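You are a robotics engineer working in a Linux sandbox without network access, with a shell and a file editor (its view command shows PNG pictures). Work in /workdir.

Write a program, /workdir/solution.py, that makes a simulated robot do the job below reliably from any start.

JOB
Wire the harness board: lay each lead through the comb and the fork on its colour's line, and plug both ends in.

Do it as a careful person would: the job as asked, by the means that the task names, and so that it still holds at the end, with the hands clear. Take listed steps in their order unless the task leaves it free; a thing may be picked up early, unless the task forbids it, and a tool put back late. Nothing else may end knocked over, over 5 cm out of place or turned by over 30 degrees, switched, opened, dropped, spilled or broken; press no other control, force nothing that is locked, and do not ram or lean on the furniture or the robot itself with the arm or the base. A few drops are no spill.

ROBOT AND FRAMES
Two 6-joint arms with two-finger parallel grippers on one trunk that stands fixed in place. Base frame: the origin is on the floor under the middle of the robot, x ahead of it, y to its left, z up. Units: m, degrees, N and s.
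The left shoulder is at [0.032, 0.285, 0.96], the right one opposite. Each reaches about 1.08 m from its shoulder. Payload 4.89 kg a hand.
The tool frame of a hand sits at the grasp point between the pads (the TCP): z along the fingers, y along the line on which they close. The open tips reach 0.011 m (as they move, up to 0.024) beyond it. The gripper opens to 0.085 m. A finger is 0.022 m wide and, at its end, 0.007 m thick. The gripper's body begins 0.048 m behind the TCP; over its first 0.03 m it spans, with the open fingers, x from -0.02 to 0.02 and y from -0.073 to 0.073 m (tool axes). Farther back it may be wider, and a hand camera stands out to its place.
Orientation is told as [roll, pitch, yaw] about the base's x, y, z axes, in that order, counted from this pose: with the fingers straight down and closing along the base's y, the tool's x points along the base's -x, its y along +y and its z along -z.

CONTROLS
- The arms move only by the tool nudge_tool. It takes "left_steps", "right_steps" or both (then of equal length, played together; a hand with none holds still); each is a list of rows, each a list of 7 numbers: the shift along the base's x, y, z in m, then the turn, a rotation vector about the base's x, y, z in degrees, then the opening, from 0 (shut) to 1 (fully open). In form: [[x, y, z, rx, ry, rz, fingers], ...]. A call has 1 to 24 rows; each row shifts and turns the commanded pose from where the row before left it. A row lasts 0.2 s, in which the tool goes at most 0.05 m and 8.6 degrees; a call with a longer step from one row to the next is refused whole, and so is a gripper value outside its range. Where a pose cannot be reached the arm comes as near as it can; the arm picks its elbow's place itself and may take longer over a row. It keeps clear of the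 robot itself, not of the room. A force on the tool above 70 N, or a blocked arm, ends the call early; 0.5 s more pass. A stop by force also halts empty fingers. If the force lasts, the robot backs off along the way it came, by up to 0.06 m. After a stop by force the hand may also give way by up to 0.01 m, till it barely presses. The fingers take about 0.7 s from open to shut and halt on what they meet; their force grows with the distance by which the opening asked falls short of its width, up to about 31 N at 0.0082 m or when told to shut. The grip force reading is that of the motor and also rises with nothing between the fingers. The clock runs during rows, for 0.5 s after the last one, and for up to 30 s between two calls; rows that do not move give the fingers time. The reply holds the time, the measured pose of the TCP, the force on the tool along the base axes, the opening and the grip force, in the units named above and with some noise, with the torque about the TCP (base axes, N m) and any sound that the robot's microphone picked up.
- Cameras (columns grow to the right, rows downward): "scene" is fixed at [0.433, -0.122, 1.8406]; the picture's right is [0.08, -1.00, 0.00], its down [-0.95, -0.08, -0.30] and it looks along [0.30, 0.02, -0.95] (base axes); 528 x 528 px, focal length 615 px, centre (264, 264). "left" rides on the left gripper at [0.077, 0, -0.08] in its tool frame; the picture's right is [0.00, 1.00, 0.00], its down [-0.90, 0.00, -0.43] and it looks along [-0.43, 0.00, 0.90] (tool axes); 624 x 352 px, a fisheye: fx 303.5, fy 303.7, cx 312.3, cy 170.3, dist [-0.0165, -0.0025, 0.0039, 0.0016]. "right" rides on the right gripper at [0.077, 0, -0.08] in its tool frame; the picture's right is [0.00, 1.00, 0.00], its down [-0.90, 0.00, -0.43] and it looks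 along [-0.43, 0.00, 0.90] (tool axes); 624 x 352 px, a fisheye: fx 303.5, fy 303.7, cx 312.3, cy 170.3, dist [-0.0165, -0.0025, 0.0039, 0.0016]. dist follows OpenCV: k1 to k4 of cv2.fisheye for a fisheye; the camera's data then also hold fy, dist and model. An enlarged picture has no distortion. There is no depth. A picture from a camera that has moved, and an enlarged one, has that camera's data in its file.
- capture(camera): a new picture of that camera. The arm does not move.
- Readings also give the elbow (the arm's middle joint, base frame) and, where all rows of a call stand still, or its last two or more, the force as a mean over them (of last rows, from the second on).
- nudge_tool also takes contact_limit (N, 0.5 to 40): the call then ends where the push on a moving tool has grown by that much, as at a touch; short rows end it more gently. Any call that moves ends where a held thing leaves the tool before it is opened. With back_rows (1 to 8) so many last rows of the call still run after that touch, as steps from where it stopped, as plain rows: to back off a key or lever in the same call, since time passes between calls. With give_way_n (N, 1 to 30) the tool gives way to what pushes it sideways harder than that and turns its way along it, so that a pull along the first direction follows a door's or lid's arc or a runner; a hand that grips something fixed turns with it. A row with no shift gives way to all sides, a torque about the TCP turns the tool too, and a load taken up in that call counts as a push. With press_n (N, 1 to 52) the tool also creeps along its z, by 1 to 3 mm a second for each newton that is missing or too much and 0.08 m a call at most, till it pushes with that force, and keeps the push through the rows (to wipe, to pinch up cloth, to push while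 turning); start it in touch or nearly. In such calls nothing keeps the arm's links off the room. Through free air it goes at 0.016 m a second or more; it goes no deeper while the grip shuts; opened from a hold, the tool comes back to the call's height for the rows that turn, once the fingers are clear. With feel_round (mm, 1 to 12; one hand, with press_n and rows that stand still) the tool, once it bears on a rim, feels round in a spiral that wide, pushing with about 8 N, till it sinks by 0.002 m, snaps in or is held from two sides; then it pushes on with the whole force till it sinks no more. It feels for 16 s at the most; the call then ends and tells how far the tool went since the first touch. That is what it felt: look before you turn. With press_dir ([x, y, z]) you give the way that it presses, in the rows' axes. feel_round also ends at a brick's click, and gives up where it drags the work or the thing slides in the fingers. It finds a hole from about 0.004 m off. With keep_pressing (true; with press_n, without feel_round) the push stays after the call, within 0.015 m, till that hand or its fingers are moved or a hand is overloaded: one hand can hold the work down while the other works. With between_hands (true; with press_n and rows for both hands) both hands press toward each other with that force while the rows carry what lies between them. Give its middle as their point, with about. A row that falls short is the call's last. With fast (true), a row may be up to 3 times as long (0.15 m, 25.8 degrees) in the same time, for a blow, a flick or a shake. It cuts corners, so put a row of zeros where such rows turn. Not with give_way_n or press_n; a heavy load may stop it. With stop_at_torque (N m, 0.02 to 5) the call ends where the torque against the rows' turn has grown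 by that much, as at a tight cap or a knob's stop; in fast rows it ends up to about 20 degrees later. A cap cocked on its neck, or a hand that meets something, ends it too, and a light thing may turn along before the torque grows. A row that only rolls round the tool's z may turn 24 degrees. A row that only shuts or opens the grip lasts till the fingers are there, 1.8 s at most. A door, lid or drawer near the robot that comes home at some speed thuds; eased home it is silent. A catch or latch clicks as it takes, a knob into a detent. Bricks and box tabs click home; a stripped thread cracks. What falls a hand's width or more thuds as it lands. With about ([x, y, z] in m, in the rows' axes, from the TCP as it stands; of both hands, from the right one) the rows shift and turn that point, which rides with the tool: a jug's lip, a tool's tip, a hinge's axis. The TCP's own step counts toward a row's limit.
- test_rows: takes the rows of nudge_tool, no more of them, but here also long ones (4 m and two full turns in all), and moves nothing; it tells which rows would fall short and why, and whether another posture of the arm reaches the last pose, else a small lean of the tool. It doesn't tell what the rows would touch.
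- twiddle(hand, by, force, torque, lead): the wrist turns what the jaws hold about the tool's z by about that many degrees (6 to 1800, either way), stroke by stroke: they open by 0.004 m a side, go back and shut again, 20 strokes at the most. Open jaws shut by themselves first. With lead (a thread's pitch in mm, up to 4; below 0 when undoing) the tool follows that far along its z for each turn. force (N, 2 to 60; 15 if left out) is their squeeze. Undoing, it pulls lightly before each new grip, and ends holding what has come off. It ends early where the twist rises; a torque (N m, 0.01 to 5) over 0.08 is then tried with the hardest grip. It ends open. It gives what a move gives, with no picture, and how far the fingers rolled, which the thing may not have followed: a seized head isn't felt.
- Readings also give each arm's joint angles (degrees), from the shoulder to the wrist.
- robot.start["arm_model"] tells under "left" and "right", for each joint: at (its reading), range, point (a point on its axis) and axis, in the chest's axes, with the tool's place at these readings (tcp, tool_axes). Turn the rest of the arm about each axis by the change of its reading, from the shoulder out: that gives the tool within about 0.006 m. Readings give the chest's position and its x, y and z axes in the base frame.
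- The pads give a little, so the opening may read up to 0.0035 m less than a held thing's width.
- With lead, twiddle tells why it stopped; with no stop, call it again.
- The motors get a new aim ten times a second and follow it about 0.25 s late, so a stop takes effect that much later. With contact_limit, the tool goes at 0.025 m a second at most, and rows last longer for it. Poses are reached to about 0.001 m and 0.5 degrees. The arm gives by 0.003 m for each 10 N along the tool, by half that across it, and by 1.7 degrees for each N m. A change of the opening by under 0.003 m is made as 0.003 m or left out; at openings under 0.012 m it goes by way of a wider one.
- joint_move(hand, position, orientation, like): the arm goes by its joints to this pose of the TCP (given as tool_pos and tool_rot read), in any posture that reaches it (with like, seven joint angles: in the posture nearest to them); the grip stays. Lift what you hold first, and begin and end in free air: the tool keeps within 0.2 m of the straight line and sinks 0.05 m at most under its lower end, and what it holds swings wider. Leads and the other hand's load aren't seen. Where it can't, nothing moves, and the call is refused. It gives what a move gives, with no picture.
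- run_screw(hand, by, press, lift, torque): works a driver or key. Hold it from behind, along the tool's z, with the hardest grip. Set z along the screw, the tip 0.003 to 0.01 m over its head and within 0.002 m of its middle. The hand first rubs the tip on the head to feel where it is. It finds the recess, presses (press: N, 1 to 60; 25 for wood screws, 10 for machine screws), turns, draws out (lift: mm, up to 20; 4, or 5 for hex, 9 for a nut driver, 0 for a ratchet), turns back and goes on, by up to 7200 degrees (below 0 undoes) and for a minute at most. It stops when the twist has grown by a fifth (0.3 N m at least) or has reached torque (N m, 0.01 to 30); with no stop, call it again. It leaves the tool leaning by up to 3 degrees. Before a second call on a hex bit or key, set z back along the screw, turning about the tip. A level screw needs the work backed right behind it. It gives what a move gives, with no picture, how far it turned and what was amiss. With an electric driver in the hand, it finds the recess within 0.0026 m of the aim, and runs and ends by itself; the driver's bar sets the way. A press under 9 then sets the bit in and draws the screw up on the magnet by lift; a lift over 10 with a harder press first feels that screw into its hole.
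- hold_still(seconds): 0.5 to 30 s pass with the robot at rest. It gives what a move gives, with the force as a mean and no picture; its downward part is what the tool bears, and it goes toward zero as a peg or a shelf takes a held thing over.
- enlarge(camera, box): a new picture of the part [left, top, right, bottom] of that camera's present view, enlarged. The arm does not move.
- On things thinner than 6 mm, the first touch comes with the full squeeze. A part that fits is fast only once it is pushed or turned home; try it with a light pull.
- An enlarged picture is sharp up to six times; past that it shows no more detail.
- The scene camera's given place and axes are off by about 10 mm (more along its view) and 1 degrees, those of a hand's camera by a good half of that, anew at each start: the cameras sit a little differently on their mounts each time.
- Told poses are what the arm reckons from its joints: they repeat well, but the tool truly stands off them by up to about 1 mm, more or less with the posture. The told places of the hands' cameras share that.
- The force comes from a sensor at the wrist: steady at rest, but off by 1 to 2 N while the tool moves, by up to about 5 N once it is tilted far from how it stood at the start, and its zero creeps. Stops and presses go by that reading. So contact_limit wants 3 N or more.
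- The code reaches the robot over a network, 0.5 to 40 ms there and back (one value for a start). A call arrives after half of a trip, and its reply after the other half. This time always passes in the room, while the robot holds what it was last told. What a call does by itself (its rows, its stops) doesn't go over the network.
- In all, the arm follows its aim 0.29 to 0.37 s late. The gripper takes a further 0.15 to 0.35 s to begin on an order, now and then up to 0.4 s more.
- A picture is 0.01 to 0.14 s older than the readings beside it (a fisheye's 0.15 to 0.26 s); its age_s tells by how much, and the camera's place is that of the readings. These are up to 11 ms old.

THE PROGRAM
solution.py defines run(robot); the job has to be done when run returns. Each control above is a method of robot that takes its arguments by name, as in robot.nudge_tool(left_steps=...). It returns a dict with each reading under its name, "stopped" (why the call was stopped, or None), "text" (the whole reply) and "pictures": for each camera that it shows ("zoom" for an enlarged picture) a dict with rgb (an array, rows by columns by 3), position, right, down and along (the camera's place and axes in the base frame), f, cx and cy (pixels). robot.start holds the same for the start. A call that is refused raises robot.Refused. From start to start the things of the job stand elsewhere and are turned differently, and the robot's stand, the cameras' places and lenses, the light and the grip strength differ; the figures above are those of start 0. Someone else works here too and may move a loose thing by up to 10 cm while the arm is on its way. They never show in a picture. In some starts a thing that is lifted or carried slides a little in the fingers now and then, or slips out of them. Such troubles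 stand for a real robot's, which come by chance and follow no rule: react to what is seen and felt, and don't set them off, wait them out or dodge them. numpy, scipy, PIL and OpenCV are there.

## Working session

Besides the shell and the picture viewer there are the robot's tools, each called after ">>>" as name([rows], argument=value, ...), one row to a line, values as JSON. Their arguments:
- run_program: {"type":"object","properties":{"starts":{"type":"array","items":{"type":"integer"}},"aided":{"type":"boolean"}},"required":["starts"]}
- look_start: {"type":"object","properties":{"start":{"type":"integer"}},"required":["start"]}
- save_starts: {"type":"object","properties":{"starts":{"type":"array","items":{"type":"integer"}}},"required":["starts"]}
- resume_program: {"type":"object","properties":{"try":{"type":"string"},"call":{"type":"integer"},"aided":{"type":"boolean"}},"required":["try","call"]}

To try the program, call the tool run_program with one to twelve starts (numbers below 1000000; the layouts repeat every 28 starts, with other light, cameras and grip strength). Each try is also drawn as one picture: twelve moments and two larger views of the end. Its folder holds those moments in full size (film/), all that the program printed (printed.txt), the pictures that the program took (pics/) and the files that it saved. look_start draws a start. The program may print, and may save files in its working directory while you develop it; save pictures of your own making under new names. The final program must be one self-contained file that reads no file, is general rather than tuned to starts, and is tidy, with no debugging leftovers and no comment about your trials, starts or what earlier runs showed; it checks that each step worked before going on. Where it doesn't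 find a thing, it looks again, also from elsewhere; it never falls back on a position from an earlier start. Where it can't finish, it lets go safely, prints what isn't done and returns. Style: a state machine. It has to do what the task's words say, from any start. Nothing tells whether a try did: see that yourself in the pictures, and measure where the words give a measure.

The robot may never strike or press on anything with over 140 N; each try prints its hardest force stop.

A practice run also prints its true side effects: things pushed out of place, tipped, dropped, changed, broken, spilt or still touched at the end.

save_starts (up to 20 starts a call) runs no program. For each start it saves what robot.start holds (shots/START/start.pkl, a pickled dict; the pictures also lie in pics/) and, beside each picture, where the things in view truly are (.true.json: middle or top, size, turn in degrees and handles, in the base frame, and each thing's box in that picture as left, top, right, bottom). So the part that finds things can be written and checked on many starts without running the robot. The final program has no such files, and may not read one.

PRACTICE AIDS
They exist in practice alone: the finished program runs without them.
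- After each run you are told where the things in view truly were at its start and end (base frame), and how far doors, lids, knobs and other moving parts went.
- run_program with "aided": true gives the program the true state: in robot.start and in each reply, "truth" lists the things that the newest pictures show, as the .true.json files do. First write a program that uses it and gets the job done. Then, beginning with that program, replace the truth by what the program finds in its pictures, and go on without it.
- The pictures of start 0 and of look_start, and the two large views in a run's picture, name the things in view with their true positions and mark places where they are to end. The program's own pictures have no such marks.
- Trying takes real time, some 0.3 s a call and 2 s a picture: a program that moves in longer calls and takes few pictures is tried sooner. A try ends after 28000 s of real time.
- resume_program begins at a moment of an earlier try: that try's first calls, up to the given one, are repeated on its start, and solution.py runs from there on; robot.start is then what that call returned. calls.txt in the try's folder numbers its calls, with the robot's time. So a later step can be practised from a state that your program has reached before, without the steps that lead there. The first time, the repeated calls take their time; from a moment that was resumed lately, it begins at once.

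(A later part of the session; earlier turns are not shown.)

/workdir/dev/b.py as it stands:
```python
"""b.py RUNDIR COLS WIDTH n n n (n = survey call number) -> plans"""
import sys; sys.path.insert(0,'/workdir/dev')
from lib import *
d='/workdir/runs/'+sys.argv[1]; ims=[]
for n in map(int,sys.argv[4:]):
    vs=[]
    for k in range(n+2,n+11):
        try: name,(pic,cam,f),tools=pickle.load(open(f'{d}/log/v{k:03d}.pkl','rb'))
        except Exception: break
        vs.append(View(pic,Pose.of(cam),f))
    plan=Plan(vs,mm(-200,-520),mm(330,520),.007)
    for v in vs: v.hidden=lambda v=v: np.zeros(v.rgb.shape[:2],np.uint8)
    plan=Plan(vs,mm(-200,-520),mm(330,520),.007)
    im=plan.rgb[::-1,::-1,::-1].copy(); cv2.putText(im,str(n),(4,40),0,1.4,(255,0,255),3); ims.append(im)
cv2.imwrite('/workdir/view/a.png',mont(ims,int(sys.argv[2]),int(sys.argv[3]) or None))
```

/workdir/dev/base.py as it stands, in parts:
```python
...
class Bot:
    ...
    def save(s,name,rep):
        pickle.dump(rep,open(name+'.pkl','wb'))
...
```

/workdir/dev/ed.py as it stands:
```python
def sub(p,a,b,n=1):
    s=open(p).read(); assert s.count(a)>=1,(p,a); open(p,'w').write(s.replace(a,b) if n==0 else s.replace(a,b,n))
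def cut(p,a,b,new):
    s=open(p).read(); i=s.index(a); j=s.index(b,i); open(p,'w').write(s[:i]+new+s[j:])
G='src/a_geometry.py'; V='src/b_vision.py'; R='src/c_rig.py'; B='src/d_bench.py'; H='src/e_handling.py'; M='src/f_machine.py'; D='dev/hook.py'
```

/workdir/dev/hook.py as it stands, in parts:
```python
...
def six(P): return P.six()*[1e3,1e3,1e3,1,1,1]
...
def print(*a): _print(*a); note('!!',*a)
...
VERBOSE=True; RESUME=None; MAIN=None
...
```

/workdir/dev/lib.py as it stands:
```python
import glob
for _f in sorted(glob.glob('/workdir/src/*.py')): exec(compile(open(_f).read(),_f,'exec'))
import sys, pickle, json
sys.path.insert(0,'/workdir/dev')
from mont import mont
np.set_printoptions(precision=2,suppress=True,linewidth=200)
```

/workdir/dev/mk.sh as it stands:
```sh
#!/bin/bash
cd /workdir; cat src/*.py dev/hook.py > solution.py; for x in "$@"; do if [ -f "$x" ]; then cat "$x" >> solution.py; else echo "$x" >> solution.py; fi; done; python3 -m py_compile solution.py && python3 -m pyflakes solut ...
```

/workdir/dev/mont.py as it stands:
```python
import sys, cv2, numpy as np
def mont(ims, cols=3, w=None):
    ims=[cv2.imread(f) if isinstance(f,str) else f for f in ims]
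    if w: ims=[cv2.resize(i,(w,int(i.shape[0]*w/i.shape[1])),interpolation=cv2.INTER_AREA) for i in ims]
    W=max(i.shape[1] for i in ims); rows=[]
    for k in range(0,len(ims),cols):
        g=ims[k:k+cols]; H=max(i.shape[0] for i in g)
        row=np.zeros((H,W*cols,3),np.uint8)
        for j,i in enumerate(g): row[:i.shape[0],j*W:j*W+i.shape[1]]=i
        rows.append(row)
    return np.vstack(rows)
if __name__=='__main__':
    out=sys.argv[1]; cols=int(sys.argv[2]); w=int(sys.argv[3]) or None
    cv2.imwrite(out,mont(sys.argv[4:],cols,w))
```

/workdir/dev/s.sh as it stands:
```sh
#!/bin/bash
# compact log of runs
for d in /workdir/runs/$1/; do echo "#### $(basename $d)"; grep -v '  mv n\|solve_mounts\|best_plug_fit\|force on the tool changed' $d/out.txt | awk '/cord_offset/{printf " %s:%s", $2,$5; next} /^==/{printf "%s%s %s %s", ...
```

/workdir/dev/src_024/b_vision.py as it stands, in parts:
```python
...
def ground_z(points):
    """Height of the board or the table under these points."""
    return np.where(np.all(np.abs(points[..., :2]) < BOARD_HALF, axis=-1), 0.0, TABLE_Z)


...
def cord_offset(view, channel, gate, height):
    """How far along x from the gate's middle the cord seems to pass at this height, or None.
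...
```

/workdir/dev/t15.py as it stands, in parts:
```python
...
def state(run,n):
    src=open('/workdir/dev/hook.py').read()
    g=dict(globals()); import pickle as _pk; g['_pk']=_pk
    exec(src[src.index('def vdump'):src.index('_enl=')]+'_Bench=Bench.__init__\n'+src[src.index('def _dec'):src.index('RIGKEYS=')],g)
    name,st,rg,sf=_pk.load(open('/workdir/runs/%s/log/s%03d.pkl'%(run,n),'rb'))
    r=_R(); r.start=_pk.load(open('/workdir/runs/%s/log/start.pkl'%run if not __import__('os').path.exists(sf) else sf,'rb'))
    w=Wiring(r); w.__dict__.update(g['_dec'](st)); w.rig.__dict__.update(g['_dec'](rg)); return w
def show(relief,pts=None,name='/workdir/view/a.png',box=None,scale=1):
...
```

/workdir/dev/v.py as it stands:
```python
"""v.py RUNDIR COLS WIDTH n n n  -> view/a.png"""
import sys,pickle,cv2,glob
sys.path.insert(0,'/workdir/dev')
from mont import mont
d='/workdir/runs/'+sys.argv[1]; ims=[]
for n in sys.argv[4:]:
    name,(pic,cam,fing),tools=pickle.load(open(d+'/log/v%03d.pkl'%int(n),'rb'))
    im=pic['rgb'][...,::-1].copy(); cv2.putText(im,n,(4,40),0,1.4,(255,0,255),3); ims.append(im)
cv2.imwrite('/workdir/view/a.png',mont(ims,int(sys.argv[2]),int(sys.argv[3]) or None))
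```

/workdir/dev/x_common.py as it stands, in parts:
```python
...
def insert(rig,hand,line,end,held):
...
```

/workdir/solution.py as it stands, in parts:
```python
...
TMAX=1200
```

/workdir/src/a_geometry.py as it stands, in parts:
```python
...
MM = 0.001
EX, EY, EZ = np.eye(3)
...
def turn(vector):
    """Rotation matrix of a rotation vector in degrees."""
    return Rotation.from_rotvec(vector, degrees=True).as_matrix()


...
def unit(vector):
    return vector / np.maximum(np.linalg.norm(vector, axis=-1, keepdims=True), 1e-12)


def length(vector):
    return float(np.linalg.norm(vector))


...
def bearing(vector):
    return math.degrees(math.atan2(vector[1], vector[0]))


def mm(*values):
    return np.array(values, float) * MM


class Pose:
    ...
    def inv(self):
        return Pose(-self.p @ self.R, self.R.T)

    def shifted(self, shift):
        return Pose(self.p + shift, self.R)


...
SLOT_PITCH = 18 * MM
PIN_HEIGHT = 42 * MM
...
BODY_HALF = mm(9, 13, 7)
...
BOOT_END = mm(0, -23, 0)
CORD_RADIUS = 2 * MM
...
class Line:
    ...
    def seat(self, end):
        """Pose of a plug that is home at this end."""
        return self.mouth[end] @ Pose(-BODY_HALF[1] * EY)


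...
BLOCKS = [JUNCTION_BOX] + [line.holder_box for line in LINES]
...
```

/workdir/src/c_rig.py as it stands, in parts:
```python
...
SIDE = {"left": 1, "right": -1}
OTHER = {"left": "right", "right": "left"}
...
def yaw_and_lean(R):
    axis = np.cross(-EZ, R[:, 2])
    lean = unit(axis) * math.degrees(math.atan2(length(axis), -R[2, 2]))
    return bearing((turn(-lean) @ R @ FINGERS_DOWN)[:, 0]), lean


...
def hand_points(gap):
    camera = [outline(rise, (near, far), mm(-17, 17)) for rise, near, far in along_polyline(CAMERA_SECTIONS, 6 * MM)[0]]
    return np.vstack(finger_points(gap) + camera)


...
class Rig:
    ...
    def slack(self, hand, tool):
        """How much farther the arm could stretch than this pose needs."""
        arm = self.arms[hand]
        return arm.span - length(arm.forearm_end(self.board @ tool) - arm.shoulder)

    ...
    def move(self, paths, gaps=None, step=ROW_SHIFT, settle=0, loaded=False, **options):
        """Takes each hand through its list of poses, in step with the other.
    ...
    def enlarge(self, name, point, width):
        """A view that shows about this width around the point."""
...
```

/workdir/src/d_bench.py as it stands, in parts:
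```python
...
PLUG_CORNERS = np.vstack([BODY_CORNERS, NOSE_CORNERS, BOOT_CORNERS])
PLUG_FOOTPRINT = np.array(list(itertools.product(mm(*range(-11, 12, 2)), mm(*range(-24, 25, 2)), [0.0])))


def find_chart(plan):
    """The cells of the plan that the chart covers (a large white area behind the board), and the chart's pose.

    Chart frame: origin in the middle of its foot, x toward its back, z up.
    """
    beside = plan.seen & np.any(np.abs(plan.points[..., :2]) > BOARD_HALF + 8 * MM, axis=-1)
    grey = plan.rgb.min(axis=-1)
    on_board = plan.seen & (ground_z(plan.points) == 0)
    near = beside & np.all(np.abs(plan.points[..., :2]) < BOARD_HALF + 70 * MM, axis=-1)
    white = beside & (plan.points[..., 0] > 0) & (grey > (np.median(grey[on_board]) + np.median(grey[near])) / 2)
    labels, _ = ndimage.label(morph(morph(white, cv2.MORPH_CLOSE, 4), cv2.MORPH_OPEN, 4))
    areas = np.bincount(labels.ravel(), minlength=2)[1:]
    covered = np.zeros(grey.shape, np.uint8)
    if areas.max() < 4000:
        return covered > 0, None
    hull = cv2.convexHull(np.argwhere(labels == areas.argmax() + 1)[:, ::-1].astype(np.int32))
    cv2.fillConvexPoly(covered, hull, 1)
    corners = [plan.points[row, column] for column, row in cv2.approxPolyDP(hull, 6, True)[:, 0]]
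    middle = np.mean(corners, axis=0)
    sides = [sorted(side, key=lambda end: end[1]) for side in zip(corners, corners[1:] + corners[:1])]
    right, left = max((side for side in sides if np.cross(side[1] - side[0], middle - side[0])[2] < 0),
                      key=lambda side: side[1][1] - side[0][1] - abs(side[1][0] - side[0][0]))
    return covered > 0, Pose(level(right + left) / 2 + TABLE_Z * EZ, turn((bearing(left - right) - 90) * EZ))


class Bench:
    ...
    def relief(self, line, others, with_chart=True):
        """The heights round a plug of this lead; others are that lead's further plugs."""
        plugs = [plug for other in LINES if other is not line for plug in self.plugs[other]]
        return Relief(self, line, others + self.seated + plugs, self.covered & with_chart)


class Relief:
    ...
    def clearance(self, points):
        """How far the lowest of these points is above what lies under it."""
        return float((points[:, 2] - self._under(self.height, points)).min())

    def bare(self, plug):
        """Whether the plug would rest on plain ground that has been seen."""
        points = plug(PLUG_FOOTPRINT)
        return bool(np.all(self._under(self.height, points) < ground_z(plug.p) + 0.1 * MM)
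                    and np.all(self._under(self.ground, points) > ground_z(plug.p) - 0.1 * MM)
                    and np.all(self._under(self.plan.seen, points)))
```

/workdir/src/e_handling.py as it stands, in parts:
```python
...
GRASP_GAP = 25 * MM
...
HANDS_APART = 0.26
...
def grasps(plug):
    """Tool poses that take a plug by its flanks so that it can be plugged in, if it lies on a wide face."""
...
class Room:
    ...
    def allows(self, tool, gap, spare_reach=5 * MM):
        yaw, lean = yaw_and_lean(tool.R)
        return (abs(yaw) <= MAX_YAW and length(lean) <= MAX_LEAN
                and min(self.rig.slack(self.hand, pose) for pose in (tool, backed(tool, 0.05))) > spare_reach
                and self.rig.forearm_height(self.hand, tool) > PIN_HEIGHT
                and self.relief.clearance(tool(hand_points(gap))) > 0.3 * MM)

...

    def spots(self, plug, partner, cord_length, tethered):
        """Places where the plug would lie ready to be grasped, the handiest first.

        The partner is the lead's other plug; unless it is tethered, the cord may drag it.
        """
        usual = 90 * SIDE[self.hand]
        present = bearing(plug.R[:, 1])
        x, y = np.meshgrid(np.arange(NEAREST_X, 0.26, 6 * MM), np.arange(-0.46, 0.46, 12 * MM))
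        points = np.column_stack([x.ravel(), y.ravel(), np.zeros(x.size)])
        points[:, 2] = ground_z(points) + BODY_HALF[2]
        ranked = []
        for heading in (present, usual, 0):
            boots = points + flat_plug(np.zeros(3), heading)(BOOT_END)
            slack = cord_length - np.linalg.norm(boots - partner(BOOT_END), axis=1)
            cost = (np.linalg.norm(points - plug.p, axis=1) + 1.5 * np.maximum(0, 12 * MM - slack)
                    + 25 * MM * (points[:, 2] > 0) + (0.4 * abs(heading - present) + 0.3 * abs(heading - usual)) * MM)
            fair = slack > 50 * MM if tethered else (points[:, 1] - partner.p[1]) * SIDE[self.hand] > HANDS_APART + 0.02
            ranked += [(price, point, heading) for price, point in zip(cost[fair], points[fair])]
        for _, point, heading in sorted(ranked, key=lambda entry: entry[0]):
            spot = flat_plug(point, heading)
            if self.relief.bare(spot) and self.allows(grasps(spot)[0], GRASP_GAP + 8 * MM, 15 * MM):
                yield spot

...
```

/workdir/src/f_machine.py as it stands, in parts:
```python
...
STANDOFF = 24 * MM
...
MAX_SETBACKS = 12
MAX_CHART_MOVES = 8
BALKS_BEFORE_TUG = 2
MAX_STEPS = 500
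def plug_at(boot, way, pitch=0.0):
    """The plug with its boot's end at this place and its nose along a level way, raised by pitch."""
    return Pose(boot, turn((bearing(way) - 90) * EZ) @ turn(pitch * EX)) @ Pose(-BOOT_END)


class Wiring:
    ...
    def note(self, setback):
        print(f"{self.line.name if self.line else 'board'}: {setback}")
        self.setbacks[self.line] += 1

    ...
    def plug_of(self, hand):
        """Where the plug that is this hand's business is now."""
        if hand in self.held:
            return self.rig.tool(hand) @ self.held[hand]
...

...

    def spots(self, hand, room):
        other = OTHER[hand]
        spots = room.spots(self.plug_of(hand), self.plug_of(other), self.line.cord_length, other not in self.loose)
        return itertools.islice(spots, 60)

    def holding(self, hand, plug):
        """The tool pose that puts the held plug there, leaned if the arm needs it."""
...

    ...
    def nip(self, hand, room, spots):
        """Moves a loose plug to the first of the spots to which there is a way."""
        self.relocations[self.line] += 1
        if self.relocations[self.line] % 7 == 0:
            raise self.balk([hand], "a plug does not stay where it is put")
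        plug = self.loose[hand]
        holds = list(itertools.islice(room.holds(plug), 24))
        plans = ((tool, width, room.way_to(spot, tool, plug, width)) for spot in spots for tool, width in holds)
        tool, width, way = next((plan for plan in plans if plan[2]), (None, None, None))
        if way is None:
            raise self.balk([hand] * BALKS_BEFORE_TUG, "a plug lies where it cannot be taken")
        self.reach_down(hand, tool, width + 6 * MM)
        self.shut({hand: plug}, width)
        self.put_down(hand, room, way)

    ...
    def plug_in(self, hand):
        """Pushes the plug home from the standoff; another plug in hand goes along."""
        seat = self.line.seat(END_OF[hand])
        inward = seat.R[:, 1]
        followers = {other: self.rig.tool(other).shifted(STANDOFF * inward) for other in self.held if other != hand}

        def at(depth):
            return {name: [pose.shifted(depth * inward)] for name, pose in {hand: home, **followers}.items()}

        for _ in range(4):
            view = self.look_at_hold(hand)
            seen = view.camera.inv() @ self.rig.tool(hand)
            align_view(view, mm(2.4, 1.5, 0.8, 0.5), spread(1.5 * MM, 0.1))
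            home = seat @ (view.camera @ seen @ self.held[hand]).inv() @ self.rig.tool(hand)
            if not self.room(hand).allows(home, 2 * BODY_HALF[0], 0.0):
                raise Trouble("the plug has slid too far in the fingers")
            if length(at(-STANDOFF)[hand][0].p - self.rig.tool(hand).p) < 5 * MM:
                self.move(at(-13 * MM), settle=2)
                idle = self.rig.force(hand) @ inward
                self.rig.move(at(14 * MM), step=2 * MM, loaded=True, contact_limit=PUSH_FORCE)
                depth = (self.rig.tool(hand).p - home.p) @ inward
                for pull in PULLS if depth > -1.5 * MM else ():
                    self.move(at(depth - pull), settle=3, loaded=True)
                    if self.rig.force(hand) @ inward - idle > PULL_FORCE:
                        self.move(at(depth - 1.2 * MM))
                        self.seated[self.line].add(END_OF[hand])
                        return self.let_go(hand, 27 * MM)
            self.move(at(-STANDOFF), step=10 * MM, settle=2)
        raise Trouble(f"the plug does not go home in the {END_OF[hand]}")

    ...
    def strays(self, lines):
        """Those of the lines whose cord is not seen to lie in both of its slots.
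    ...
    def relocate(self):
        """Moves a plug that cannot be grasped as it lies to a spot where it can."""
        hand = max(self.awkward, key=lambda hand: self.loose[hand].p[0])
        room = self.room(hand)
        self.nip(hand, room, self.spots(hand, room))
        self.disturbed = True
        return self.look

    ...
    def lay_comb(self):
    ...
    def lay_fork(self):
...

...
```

View /workdir/runs/028_start41/film.png

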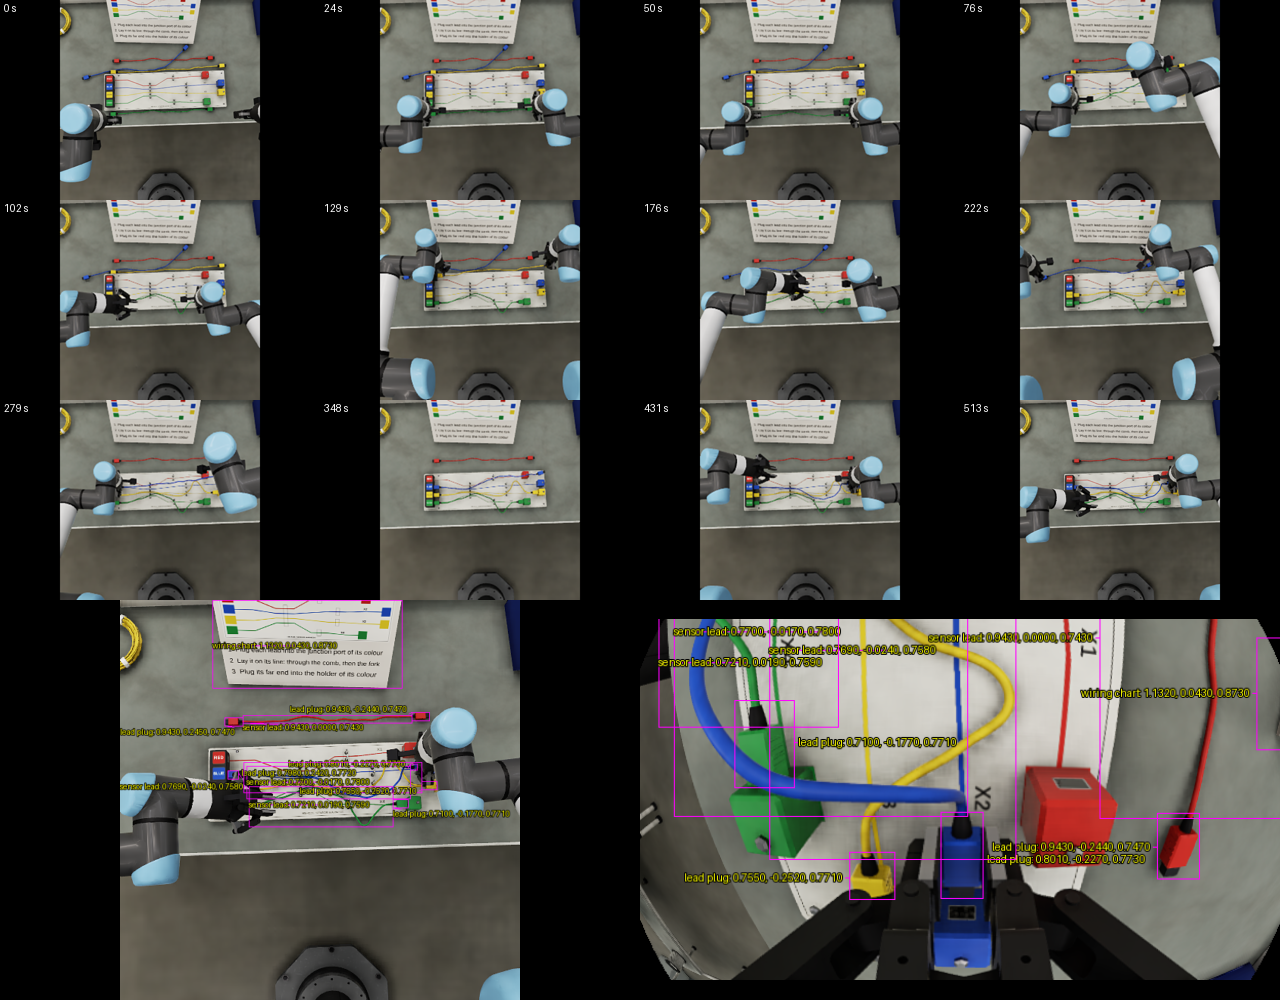

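```bash
cd /workdir; bash dev/s.sh 028_start41 | cut -c1-700 | tail -32 | head -24; grep -v "^       mv" runs/028_start41/out.txt | awk '/look blue/{b++} b>=1' | grep -v cord_off | head -60 | cut -c1-170
```

```text
#### 028_start41
 | n0 t0 find_board | n2 t2 calibrate
n14 t16 survey | n24 t20 look green | n27 t24 relocate | n34 t37 look green | n37 t40 relocate | n44 t53 look green | n47 t56 grasp | n51 t63 carry | n55 t72 plug_junction | n62 t81 lay_comb n65:-3.4 n67:-2.4 | n67 t86 lay_fork n69:4.4 n71:-4.5 n73:0.8 | n73 t92 lay_slack n77:2.1 n79:1.4 n77:1.8 n79:1.8 n77:3.7 n79:2.8 n77:3.6 n79:3.7 | n79 t101 plug_holder
n86 t110 survey | n96 t114 look yellow | n99 t119 relocate | n106 t132 look yellow
n108 t135 survey | n118 t139 look yellow | n121 t144 grasp | n125 t151 carry | n129 t159 plug_junction | n136 t169 lay_comb n139:-0.9 n141:0.5 | n141 t174 lay_fork n143:-1.7 n145:-2.1 | n145 t178 lay_slack n148:1.7 n150:1.4 n148:1.5 n150:1.6 n148:2.5 n150:2.9 n148:3.1 n150:2.9 | n150 t186 plug_holder
n157 t196 survey | n167 t199 look blue | n170 t205 relocate | n177 t219 look blue | n180 t222 grasp | n184 t230 carry | n188 t239 plug_junction
!! blue: the plug has slid too far in the fingers
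 | n189 t239 recover
n197 t254 survey | n207 t258 look blue | n210 t263 grasp | n214 t270 carry | n218 t277 plug_junction | n225 t287 lay_comb n228:6.7 n230:-0.2 n232:2.5 | n232 t293 lay_fork n234:-3.8 n236:0.2 n238:-2.1 | n238 t299 lay_slack n241:2.9 n243:-0.2 n241:2.6 n243:3.4 n241:None n243:None n241:None n245:None n243:None n245:None n241:None n247:None n243:None n247:None n245:None n247:None n241:None n249:None n243:None n249:None n245:None n249:None n247:None n249:None
!! blue: the cord has come out of a slot
 | n249 t313 lay_comb n253:2.9 n255:2.9 | n255 t320 lay_fork n257:-0.4 n259:0.4 | n259 t324 lay_slack n262:2.6 n264:-0.5 n262:2.4 n264:3.0 n262:57.4 n264:None n262:57.4 n266:None n264:None n266:None n262:57.4 n268:47.0 n264:None n268:47.0 n266:None n268:47.0 n262:57.4 n270:None n264:None n270:None n266:None n270:None n268:47.0 n270:None
!! blue: the cord has come out of a slot
 | n270 t338 recover
n274 t344 survey | n284 t348 look blue | n286 t353 grasp | n290 t360 lay_comb n295:2.8 n297:2.0 | n297 t370 lay_fork n299:0.3 n301:0.5 | n301 t374 lay_slack n304:2.8 n306:5.1 n304:3.1 n306:3.4 n304:None n306:None n304:None n308:None n306:None n308:None n304:None n310:None n306:None n310:None n308:None n310:None n304:None n312:None n306:None n312:None n308:None n312:None n310:None n312:None
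!! blue: the cord has come out of a slot
 | n312 t388 lay_comb n316:2.5 n318:2.1 | n318 t395 lay_fork n320:-0.1 n322:0.4 | n322 t399 lay_slack n325:2.8 n327:-0.4 n325:2.6 n327:5.6 n325:None n327:None n325:None n329:None n327:None n329:None n325:None n331:None n327:None n331:None n329:None n331:None n325:None n333:None n327:None n333:None n329:None n333:None n331:None n333:None
!! blue: the cord has come out of a slot
 | n333 t412 lay_comb n337:2.4 n339:1.9 | n339 t420 lay_fork n341:-0.2 n343:0.4 | n343 t424 lay_slack n346:3.2 n348:5.8 n346:3.4 n348:2.3 n346:None n348:None n346:None n350:None n348:None n350:None n346:None n352:None n348:None n352:None n350:None n352:None n346:None n354:None n348:None n354:None n350:None n354:None n352:None n354:None
!! blue: the cord has come out of a slot
 | n354 t437 recover
n358 t444 survey | n368 t447 look blue | n370 t452 grasp | n374 t460 lay_comb n379:2.3 n381:1.9 | n381 t470 lay_fork n383:-0.3 n385:0.7 | n385 t475 lay_slack n388:3.2 n390:4.9 n388:3.1 n390:3.9 n388:None n390:None n388:None n392:None n390:None n392:None n388:None n394:None n390:None n394:None n392:None n394:None n388:None n396:None n390:None n396:None n392:None n396:None n394:None n396:None
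!! blue: the cord has come out of a slot
 | n396 t488 lay_comb n400:2.5 n402:1.7 | n402 t496 lay_fork n404:-0.1 n406:-0.1 | n406 t500 lay_slack n409:3.2 n411:5.2 n409:3.2 n411:3.9 n409:None n411:None n409:None n413:None n411:None n413:None n409:None n415:None n411:None n415:None n413:None n415:None n409:None n417:None n411:None n417:None n413:None n417:None n415:None n417:None
!! blue: the cord has come out of a slot
== n167 t199 look blue
     best_plug_fit n169 [ 82.8 401.1  -4.2  -0.7  -0.4  16.3] share 0.91
     best_plug_fit n170 [ 225.  -118.5   -4.9   -1.7    2.3 -135.4] share 1.00
== n170 t205 relocate blue
     n172 stopped in row 7 (right hand): the force on the tool changed by as much as was asked; the  | None
     n175 stopped in row 6 (right hand): the force on the tool changed by as much as was asked; the  | None
== n177 t219 look blue
     best_plug_fit n179 [ 81.  412.2  -4.3  -0.7   0.8  21.1] share 0.99
     best_plug_fit n180 [ 131.2 -133.3   -3.7   -2.7    7.5 -153.9] share 0.98
== n180 t222 grasp blue
== n184 t230 carry blue
     best_plug_fit n185 [  0.8   4.8 -19.7  -0.1   0.5   0.2] share 0.90
     best_plug_fit n186 [ -1.    5.  -19.6  -3.5  -0.5  -0.1] share 0.92
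== n188 t239 plug_junction blue
     best_plug_fit n189 [  0.6   4.8 -19.1  -0.1   0.1   0.3] share 0.89
!! blue: the plug has slid too far in the fingers
== n189 t239 recover blue
     n191 stopped in row 6 (left hand): the force on the tool changed by as much as was asked; the c | None
     n195 stopped in row 6 (right hand): the force on the tool changed by as much as was asked; the  | None
== n197 t254 survey blue
   bench {'red': ([[165, 246, 90], [164, -244, -90]], 0.6), 'blue': ([[21, 180, 90], [-14, -365, -93]], 0.0)} chart [258.   51.5  -3.6] []
== n207 t258 look blue
     best_plug_fit n209 [ 21.8 179.1   7.9  -0.6  -0.5   0.4] share 0.92
     best_plug_fit n210 [ -14.6 -362.8   -1.     0.6  -23.8  177.7] share 0.92
== n210 t263 grasp blue
== n214 t270 carry blue
     best_plug_fit n215 [  0.6   4.7 -19.2   0.4   0.   -0. ] share 0.90
     best_plug_fit n216 [ -1.    5.3 -18.5   1.4   0.    0.3] share 0.91
== n218 t277 plug_junction blue
     best_plug_fit n219 [  0.5   4.5 -18.9   0.2   0.1  -0. ] share 0.90
     n221 stopped in row 14 (left hand): the force on the tool changed by as much as was asked; the  | snap
== n225 t287 lay_comb blue
     best_plug_fit n226 [ -0.7   5.6 -18.8   4.1   0.2   0.2] share 0.86
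== n232 t293 lay_fork blue
== n238 t299 lay_slack blue
!! blue: the cord has come out of a slot
== n249 t313 lay_comb blue
     best_plug_fit n250 [ -1.3   5.8 -18.7   4.1   0.2   0. ] share 0.90
== n255 t320 lay_fork blue
== n259 t324 lay_slack blue
!! blue: the cord has come out of a slot
== n270 t338 recover blue
     n272 stopped in row 6 (right hand): the force on the tool changed by as much as was asked; the  | None
== n274 t344 survey blue
   bench {'red': ([[165, 246, 90], [164, -244, -90]], 0.6), 'blue': ([[80, -288, -75]], 0.0)} chart [258.   51.5  -3.6] []
== n284 t348 look blue
     best_plug_fit n286 [  78.8 -288.2    8.4    1.4   -9.8 -166.7] share 0.91
== n286 t353 grasp blue
== n290 t360 lay_comb blue
     best_plug_fit n291 [ -0.8   5.1 -18.7   1.4   0.   -0.2] share 0.88
== n297 t370 lay_fork blue
== n301 t374 lay_slack blue
!! blue: the cord has come out of a slot
== n312 t388 lay_comb blue
     best_plug_fit n313 [ -0.9   4.9 -18.3   1.3  -0.1  -0.1] share 0.91
== n318 t395 lay_fork blue
== n322 t399 lay_slack blue
!! blue: the cord has come out of a slot
== n333 t412 lay_comb blue
     best_plug_fit n334 [ -0.9   5.1 -19.    3.2  -0.1   0. ] share 0.92
```

```bash
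cd /workdir; python3 dev/v.py 028_start41 3 420 238 241 243 245 247 249; grep "mv n239\|mv n238\|mv n237" runs/028_start41/out.txt; python3 dev/b.py 028_start41 1 1260 24 >/dev/null; cp view/a.png view/b.png; python3 dev/v.py 028_start41 3 420 238 241 243 245 247 249; python3 -c "
from PIL import Image
a=Image.open('view/a.png'); b=Image.open('view/b.png'); o=Image.new('RGB',(max(a.width,b.width),a.height+b.height)); o.paste(a,(0,0)); o.paste(b,(0,a.height)); o.save('view/a.png')"
```

```text
       mv n237 l [ 12.9   2.8 149.5] err [-0.2 -0.3  0.6] F [1.2 1.2 1.3] gap 26.8 r [  42.3 -284.   125.7] err [ 0.3 -0.2 -0.2] F [-0.1  1.  -1.9] gap 18.0
       mv n239 r [  22.6 -222.8   38.6] err [ 0.1  0.2 -0.5] F [-0.5 -0.1  0.8] gap 18.0
```

View /workdir/view/a.png

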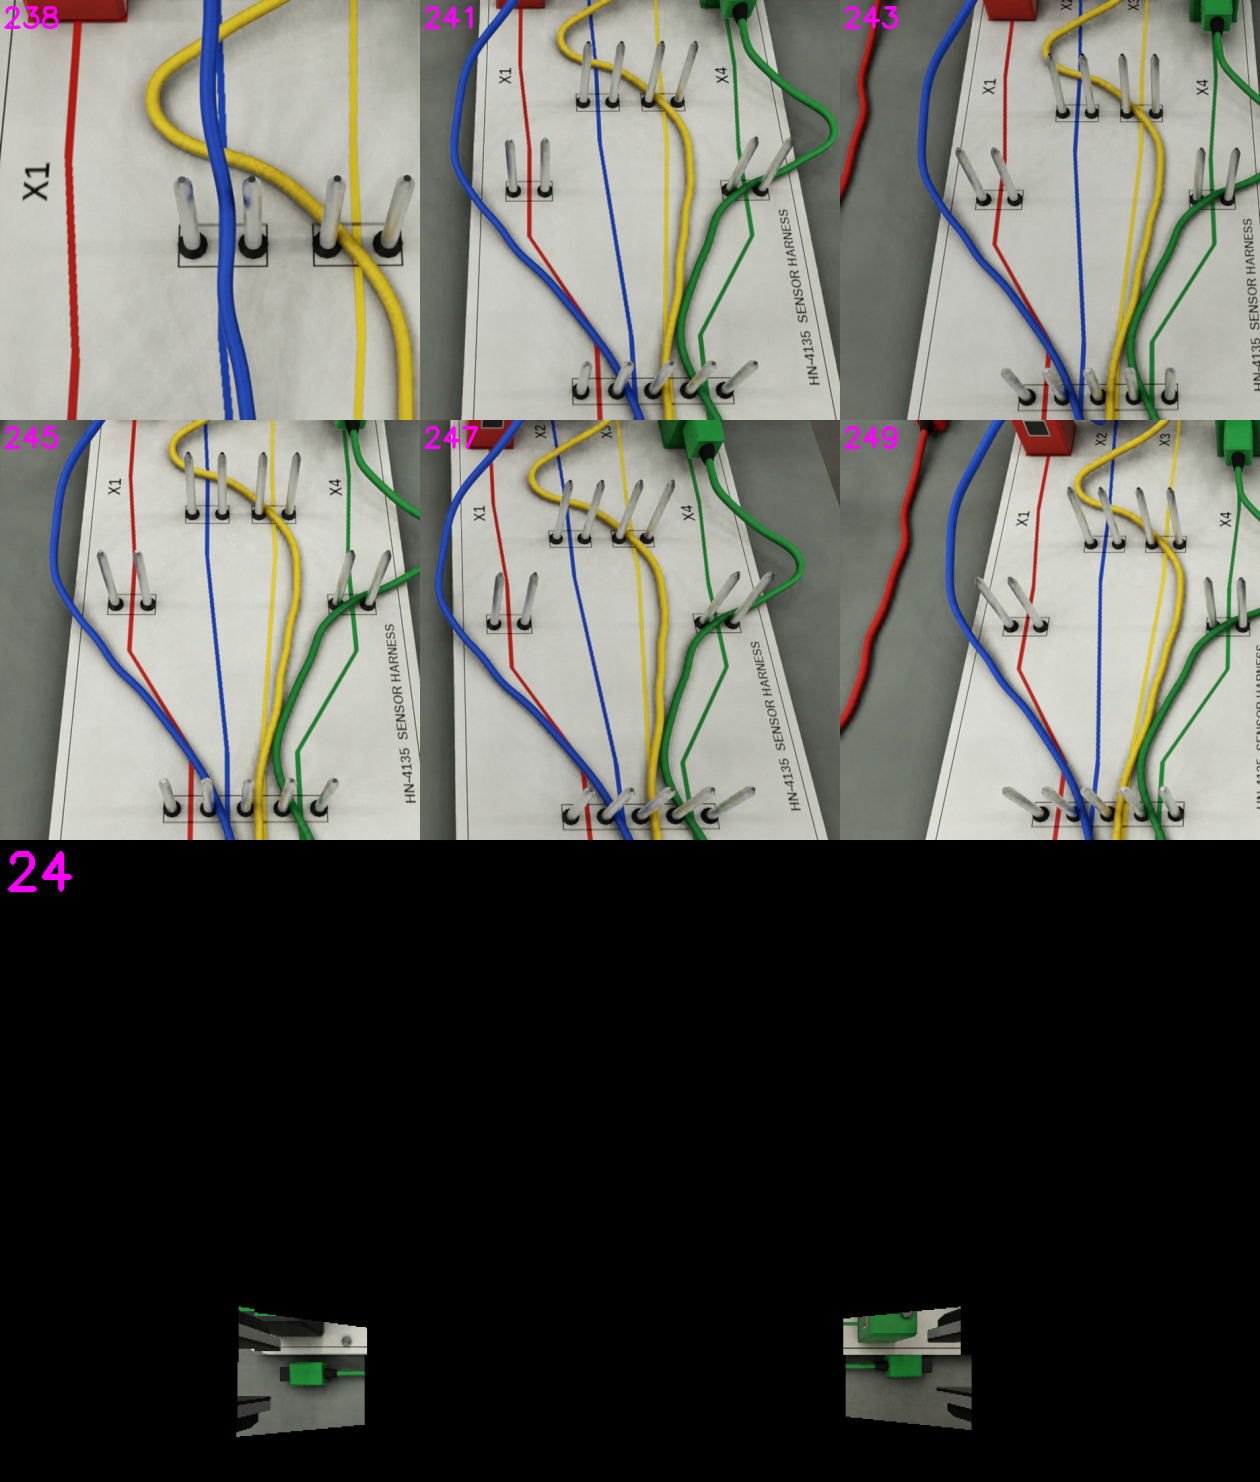

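```bash
cd /workdir; cat > dev/t16.py <<'E'
import sys; sys.path.insert(0,'/workdir/dev')
from t15 import *
w=state('028_start38',295)
print(w.awkward,{h:p.six()*[1e3,1e3,1e3,1,1,1] for h,p in w.loose.items()})
for hand in w.awkward:
    room=w.room(hand); plug=w.loose[hand]
    for t in grasps(plug)[:18:3]: print(hand,room.relief.clearance(t(hand_points(GRASP_GAP))),w.rig.slack(hand,t),yaw_and_lean(t.R))
    print([(s.p*1e3,bearing(s.R[:,1])) for s in itertools.islice(w.spots(hand,room),4)])
    g=grasps(plug)
    show(room.relief,g[0](hand_points(GRASP_GAP)) if g else None,box=plug.p,scale=2)
E
python3 dev/t16.py; cp view/a.png view/b.png; python3 dev/b.py 028_start38 1 1200 272;  python3 -c "
from PIL import Image
a=Image.open('view/a.png'); b=Image.open('view/b.png'); o=Image.new('RGB',(max(a.width,b.width),a.height+b.height)); o.paste(a,(0,0)); o.paste(b,(0,a.height)); o.save('view/a.png')"; awk '/== n295/,/== n302/' runs/028_start38/out.txt | cut -c1-150
```

```text
{'right'} {'left': array([ 79.89, 200.58,   7.39,  -0.72,   1.7 ,  17.13]), 'right': array([ 121.87, -256.29,   -2.1 ,   -6.17,   11.15, -117.05])}
right 0.003498271661051173 -0.017656781014465994 (-27.399990234168165, array([ 4.89,  9.43, -0.  ]))
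right 0.003959087294160689 -0.015691615529764724 (-27.399990234168165, array([ 4.89,  9.43, -0.  ]))
right 0.00312961915456356 -0.019230770919939966 (-27.399990234168165, array([ 4.89,  9.43, -0.  ]))
right 0.006643440025927469 -0.018374629477598048 (-27.399990234168165, array([ 4.89,  9.43, -0.  ]))
right 0.007104255659036985 -0.01641118207896819 (-27.399990234168165, array([ 4.89,  9.43, -0.  ]))
right 0.006274787519439853 -0.01994724924436475 (-27.399990234168165, array([ 4.89,  9.43, -0.  ]))
[(array([ 124., -256.,   -5.]), -27.399990234168165), (array([ 124., -268.,   -5.]), -27.399990234168165), (array([ 124., -256.,   -5.]), 1.2722218725854067e-14), (array([ 124., -244.,   -5.]), 1.2722218725854067e-14)]
== n295 t396 relocate red
       mv n296 r [ 121.7 -256.7   36. ] err [-0.1 -0.2 -0.7] F [0.5 0.4 0.6] gap 25.2
       mv n297 r [ 122.2 -255.7   18.7] err [ 0.4  0.7 -0. ] F [0.1 1.1 0.3] gap 25.2
       mv n298 r [ 122.2 -255.7   18.8] err [ 0.  -0.   0.1] F [0.3 1.2 0.8] gap 18.0
       mv n299 r [ 117.5 -252.3   34. ] err [-0.2  0.4  0.9] F [ 1.1 -0.1  0.6] gap 18.0
     n300 stopped in row 7 (right hand): the force on the tool changed by as much as was asked; the  | None
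       mv n300 r [ 119.4 -253.3   22.3] err [-0.9  0.7  6.4] F [0.1 1.  1.9] gap 18.0
       mv n301 r [ 119.2 -253.4   22.1] err [-0.2 -0.1 -0.2] F [-0.   0.6  0.7] gap 42.0
       mv n302 r [ 114.5 -251.7   84.4] err [-0.7 -0.4 -0.6] F [ 0.6  0.  -0.3] gap 42.0
== n302 t407 look red
```

View /workdir/view/a.png

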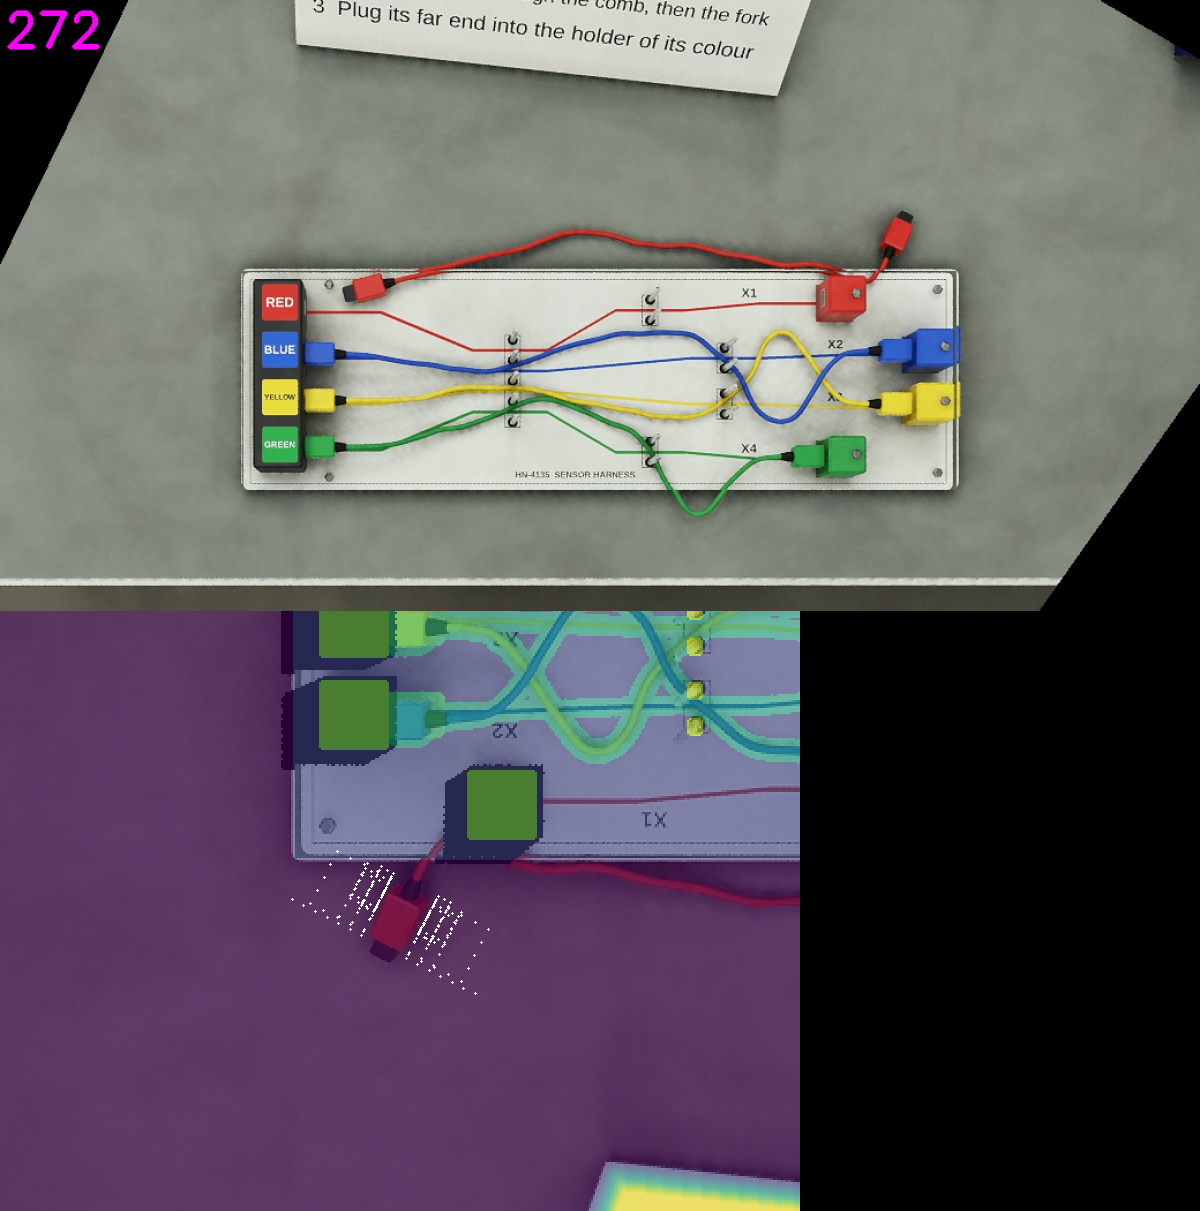

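```bash
cd /workdir; python3 - <<'E'
exec(open('dev/ed.py').read())
sub(H,'''    def spots(self, plug, partner, cord_length, tethered):
        """Places where the plug would lie ready to be grasped, the handiest first.
''','''    def spots(self, plug, partner, cord_length, tethered, change):
        """Places where the plug would lie ready to be grasped, at least a change away, the handiest first.
''')
sub(H,'''            cost = (np.linalg.norm(points - plug.p, axis=1) + 1.5 * np.maximum(0, 12 * MM - slack)
                    + 25 * MM * (points[:, 2] > 0) + (0.4 * abs(heading - present) + 0.3 * abs(heading - usual)) * MM)
            fair = slack > 50 * MM if tethered else (points[:, 1] - partner.p[1]) * SIDE[self.hand] > HANDS_APART + 0.02
''','''            away = np.linalg.norm(points - plug.p, axis=1) + 0.4 * MM * abs(heading - present)
            cost = (away + 1.5 * np.maximum(0, 12 * MM - slack) + 25 * MM * (points[:, 2] > 0)
                    + 0.3 * MM * abs(heading - usual))
            fair = slack > 50 * MM if tethered else (points[:, 1] - partner.p[1]) * SIDE[self.hand] > HANDS_APART + 0.02
            fair &= away >= change
''')
sub(M,'''    def spots(self, hand, room):
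        other = OTHER[hand]
        spots = room.spots(self.plug_of(hand), self.plug_of(other), self.line.cord_length, other not in self.loose)
        return itertools.islice(spots, 60)
''','''    def spots(self, hand, room, change=0.0):
        other = OTHER[hand]
        return itertools.islice(room.spots(self.plug_of(hand), self.plug_of(other), self.line.cord_length,
                                           other not in self.loose, change), 60)
''')
sub(M,'''        self.nip(hand, room, self.spots(hand, room))
''','''        self.nip(hand, room, self.spots(hand, room, self.relocations[self.line, hand] % MAX_RELOCATIONS * 20 * MM))
''')
sub(M,'''        self.relocations[self.line] += 1
        if self.relocations[self.line] % 7 == 0:
''','''        self.relocations[self.line, hand] += 1
        if self.relocations[self.line, hand] % MAX_RELOCATIONS == 0:
''')
sub(M,'MAX_CHART_MOVES = 8\n','MAX_RELOCATIONS = 6\nMAX_CHART_MOVES = 8\n')
sub(M,"if not self.room(hand).allows(home, 2 * BODY_HALF[0], 0.0):","if not clears_board(home(hand_points(2 * BODY_HALF[0]))):")
sub(B,'''def find_chart(plan):''','''def clears_board(points):
    return points[:, 2].min() > 0 and not any(np.all((points > low) & (points < high), axis=1).any() for low, high in BLOCKS)


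def find_chart(plan):''')
sub(B,'''PLUG_FOOTPRINT = np.array(list(itertools.product(mm(*range(-11, 12, 2)), mm(*range(-24, 25, 2)), [0.0])))
''','''PLUG_FOOTPRINT = np.array(list(itertools.product(mm(*range(-11, 12, 2)), mm(*range(-24, 25, 2)), [0.0])))
CORD_RUN = np.outer(mm(*range(-60, -24, 4)), EY)
''')
sub(B,'''        """Whether the plug would rest on plain ground that has been seen."""
        points = plug(PLUG_FOOTPRINT)
        return bool(np.all(''','''        """Whether the plug would rest on plain ground that has been seen, with no step up behind it for its cord."""
        points = plug(PLUG_FOOTPRINT)
        return bool(np.all(ground_z(plug(CORD_RUN)) <= ground_z(plug.p))
                    and np.all(''')
E
grep -n "def ground_z" -A6 src/*.py; grep -n "def lies_in" -B30 -A25 src/b_vision.py
```

```text
src/b_vision.py:357:def ground_z(points):
src/b_vision.py-358-    """Height of the board or the table under these points."""
src/b_vision.py-359-    return np.where(np.all(np.abs(points[..., :2]) < BOARD_HALF, axis=-1), 0.0, TABLE_Z)
src/b_vision.py-360-
src/b_vision.py-361-
src/b_vision.py-362-class Plan:
src/b_vision.py-363-    """Views redrawn as seen from above, at a height over the board and the table."""
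454-    view = min(views, key=lambda view: np.abs(view.pixels(seat.p) / view.rgb.shape[1::-1] - 0.5).max())
455-    if not view.shows(view.pixels(boot)).all():
456-        return True
457-    on_body, on_boot = (sample(view.channels[line.channel], view.pixels(points)[None]).mean() for points in (body, boot))
458-    coloured = sample(view.masks[line.channel].astype(np.float32), view.pixels(body)[None]).mean()
459-    return coloured > 0.5 and on_boot < 0.4 * on_body
460-
461-
462-def sticks_in(view, line, end):
463-    """Whether a close view shows a plug with its nose in this socket."""
464-    seat = line.seat(end)
465-    starts = [seat @ Pose(-out * EY) for out in mm(0, 4, 8)]
466-    plug, share = best_plug_fit(view, line.channel, starts, spread(mm(1, 3, 1), 4))
467-    aside, ahead, over = seat.inv()(plug.p)
468-    return share > 0.5 and math.hypot(aside, over) < 4 * MM and ahead > -10 * MM
469-
470-
471-def cord_offset(view, channel, gate, height):
472-    """How far along x from the gate's middle the cord seems to pass at this height, or None.
473-
474-    The printed line has the cord's colour but is too thin to hold the disc.
475-    """
476-    plan = Plan([view], gate - mm(60, 10, 0), gate + mm(60, 10, 0), height, 0.2 * MM)
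477-    radius = 1.5 * MM * (1 - height / view.camera.p[2])
478-    cord = morph(morph(plan.masks[channel], cv2.MORPH_CLOSE, 3), cv2.MORPH_OPEN, radius / plan.cell)
479-    labels, count = ndimage.label(cord[:, cord.shape[1] // 2])
480-    offsets = [plan.points[labels == label, 0, 0].mean() - gate[0] for label in range(1, count + 1)]
481-    return min(offsets, key=abs, default=None)
482-
483-
484:def lies_in(a, b, channel, gate):
485-    """Whether two views from places side by side show the cord low between the gate's pins."""
486-    height, baseline = CORD_RADIUS, a.camera.p[0] - b.camera.p[0]
487-    for _ in range(2):
488-        offsets = [cord_offset(view, channel, gate, height) for view in (a, b)]
489-        if None in offsets or abs(baseline) < 70 * MM:
490-            return False
491-        share = baseline / (baseline - offsets[0] + offsets[1])
492-        cord = a.camera.p + share * (gate + (offsets[0], 0.0, height) - a.camera.p)
493-        height = np.clip(cord[2], 0.0, PIN_HEIGHT)
494-    return abs(cord[0] - gate[0]) < SLOT_PITCH / 2 and abs(cord[2]) < PIN_HEIGHT / 2
```

```bash
cd /workdir; cat > dev/x11.py <<'E'
ABORT=100; TMAX=5000; VERBOSE=False
_li=lies_in
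def lies_in(a,b,channel,gate):
    height, baseline = CORD_RADIUS, a.camera.p[0] - b.camera.p[0]
    for _ in range(2):
        offsets = [_co(view, channel, gate, height) for view in (a, b)]
        if None in offsets or abs(baseline) < 70 * MM: return False
        share = baseline / (baseline - offsets[0] + offsets[1])
        cord = a.camera.p + share * (gate + (offsets[0], 0.0, height) - a.camera.p)
        height = np.clip(cord[2], 0.0, PIN_HEIGHT)
    note('      at y%.0f'%(gate[1]*1e3),(cord-gate)*1e3)
    return abs(cord[0] - gate[0]) < SLOT_PITCH / 2 and abs(cord[2]) < PIN_HEIGHT / 2
_co=cord_offset=cord_offset.__closure__[[c.cell_contents.__name__ if callable(c.cell_contents) else '' for c in cord_offset.__closure__].index('cord_offset')].cell_contents
def slack(s,flip=1,pitch=(10,0,0,0),yaw=45):
    line = s.line; bow=line.bow*flip
    free = line.cord_length - length(line.comb - line.seat("junction")(BOOT_END)) - length(line.fork - line.comb)
    way, side = unit(line.fork - line.comb), np.sign(bow)
    askew = turn(-yaw * side * EZ) @ -EY
    ready = line.seat("holder").shifted(STANDOFF * EY)
    plugs = [plug_at(line.fork + (free - 24 * MM) * way + 60 * MM * EZ, way, pitch[0]),
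             plug_at(line.fork + 0.8 * free * turn(bow * EZ) @ -EY + 50 * MM * EZ, askew,pitch[1]),
             plug_at(ready(BOOT_END) + mm(15 * side, -8, 28), askew,pitch[2]), plug_at(ready(BOOT_END)+22*MM*EZ,-EY,pitch[3])]
    s.move({"right": [s.holding("right", plug) for plug in plugs] + [ready @ s.held["right"].inv()]}, step=20 * MM, settle=2)
    r=s.strays([line]); note('### flip',flip,'pitch',pitch,'yaw',yaw,'STRAY' if r else 'ok')
    v=s.rig.enlarge('left',line.fork-0.05*EY,0.25); note('view',v.n)
def MAIN(w):
    w.find_board=None; del w.find_board
    for k,kw in enumerate(VARIANTS):
        try:
            if k or RELAY: w.lay_comb(); w.lay_fork()
            slack(w,**kw)
        except Trouble as t: note('trouble',t)
RELAY=False
VARIANTS=[dict(pitch=(25,25,25,15)),dict(flip=-1),dict(flip=-1,pitch=(25,25,25,15)),dict(),dict(pitch=(25,25,25,15)),dict(yaw=70),dict(yaw=70,pitch=(25,25,25,15)),dict(pitch=(35,35,35,25))]
RESUME=('028_start41',238)
E
bash dev/mk.sh dev/x11.py
```

```text
(no output)
```

>>> resume_program(try="028_start41", call=238)

```text
start 41: the program ran to its end; ended at 494 s after 171 calls; force stops 0; side effects: hb blue lead b is still touched; picture: runs/029_start41/film.png
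truly, at the start (base frame, m): sensor lead middle [0.943, 0.0, 0.743]; lead plug middle [0.943, 0.245, 0.747], turned 0.0 degrees; lead plug middle [0.943, -0.244, 0.747], turned 180.0 degrees; sensor lead middle [0.904, 0.129, 0.744]; lead plug middle [0.86, 0.402, 0.747], turned 16.0 degrees; lead plug middle [1.003, -0.118, 0.747], turned -136.0 degrees; sensor lead middle [0.888, -0.02, 0.743]; lead plug middle [0.883, 0.262, 0.749], turned -1.0 degrees; lead plug middle [0.899, -0.302, 0.747], turned -178.0 degrees; sensor lead middle [0.67, 0.019, 0.743]; lead plug middle [0.666, 0.264, 0.747], turned 1.0 degrees; lead plug middle [0.674, -0.225, 0.747], turned -179.0 degrees
truly, at the end (base frame, m): sensor lead middle [0.943, 0.0, 0.743]; lead plug middle [0.943, 0.245, 0.747], turned 0.0 degrees; lead plug middle [0.943, -0.244, 0.747], turned 180.0 degrees; sensor lead middle [0.79, -0.019, 0.767]; lead plug middle [0.798, 0.242, 0.772], turned -2.0 degrees; lead plug middle [0.8, -0.227, 0.773], turned 180.0 degrees; sensor lead middle [0.769, -0.024, 0.758]; lead plug middle [0.758, 0.242, 0.771], turned 0.0 degrees; lead plug middle [0.755, -0.252, 0.771], turned 180.0 degrees; sensor lead middle [0.721, 0.019, 0.759]; lead plug middle [0.718, 0.242, 0.771], turned 1.0 degrees; lead plug middle [0.71, -0.177, 0.771], turned 180.0 degrees; wiring chart middle [1.132, 0.043, 0.873], turned -93.0 degrees
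```

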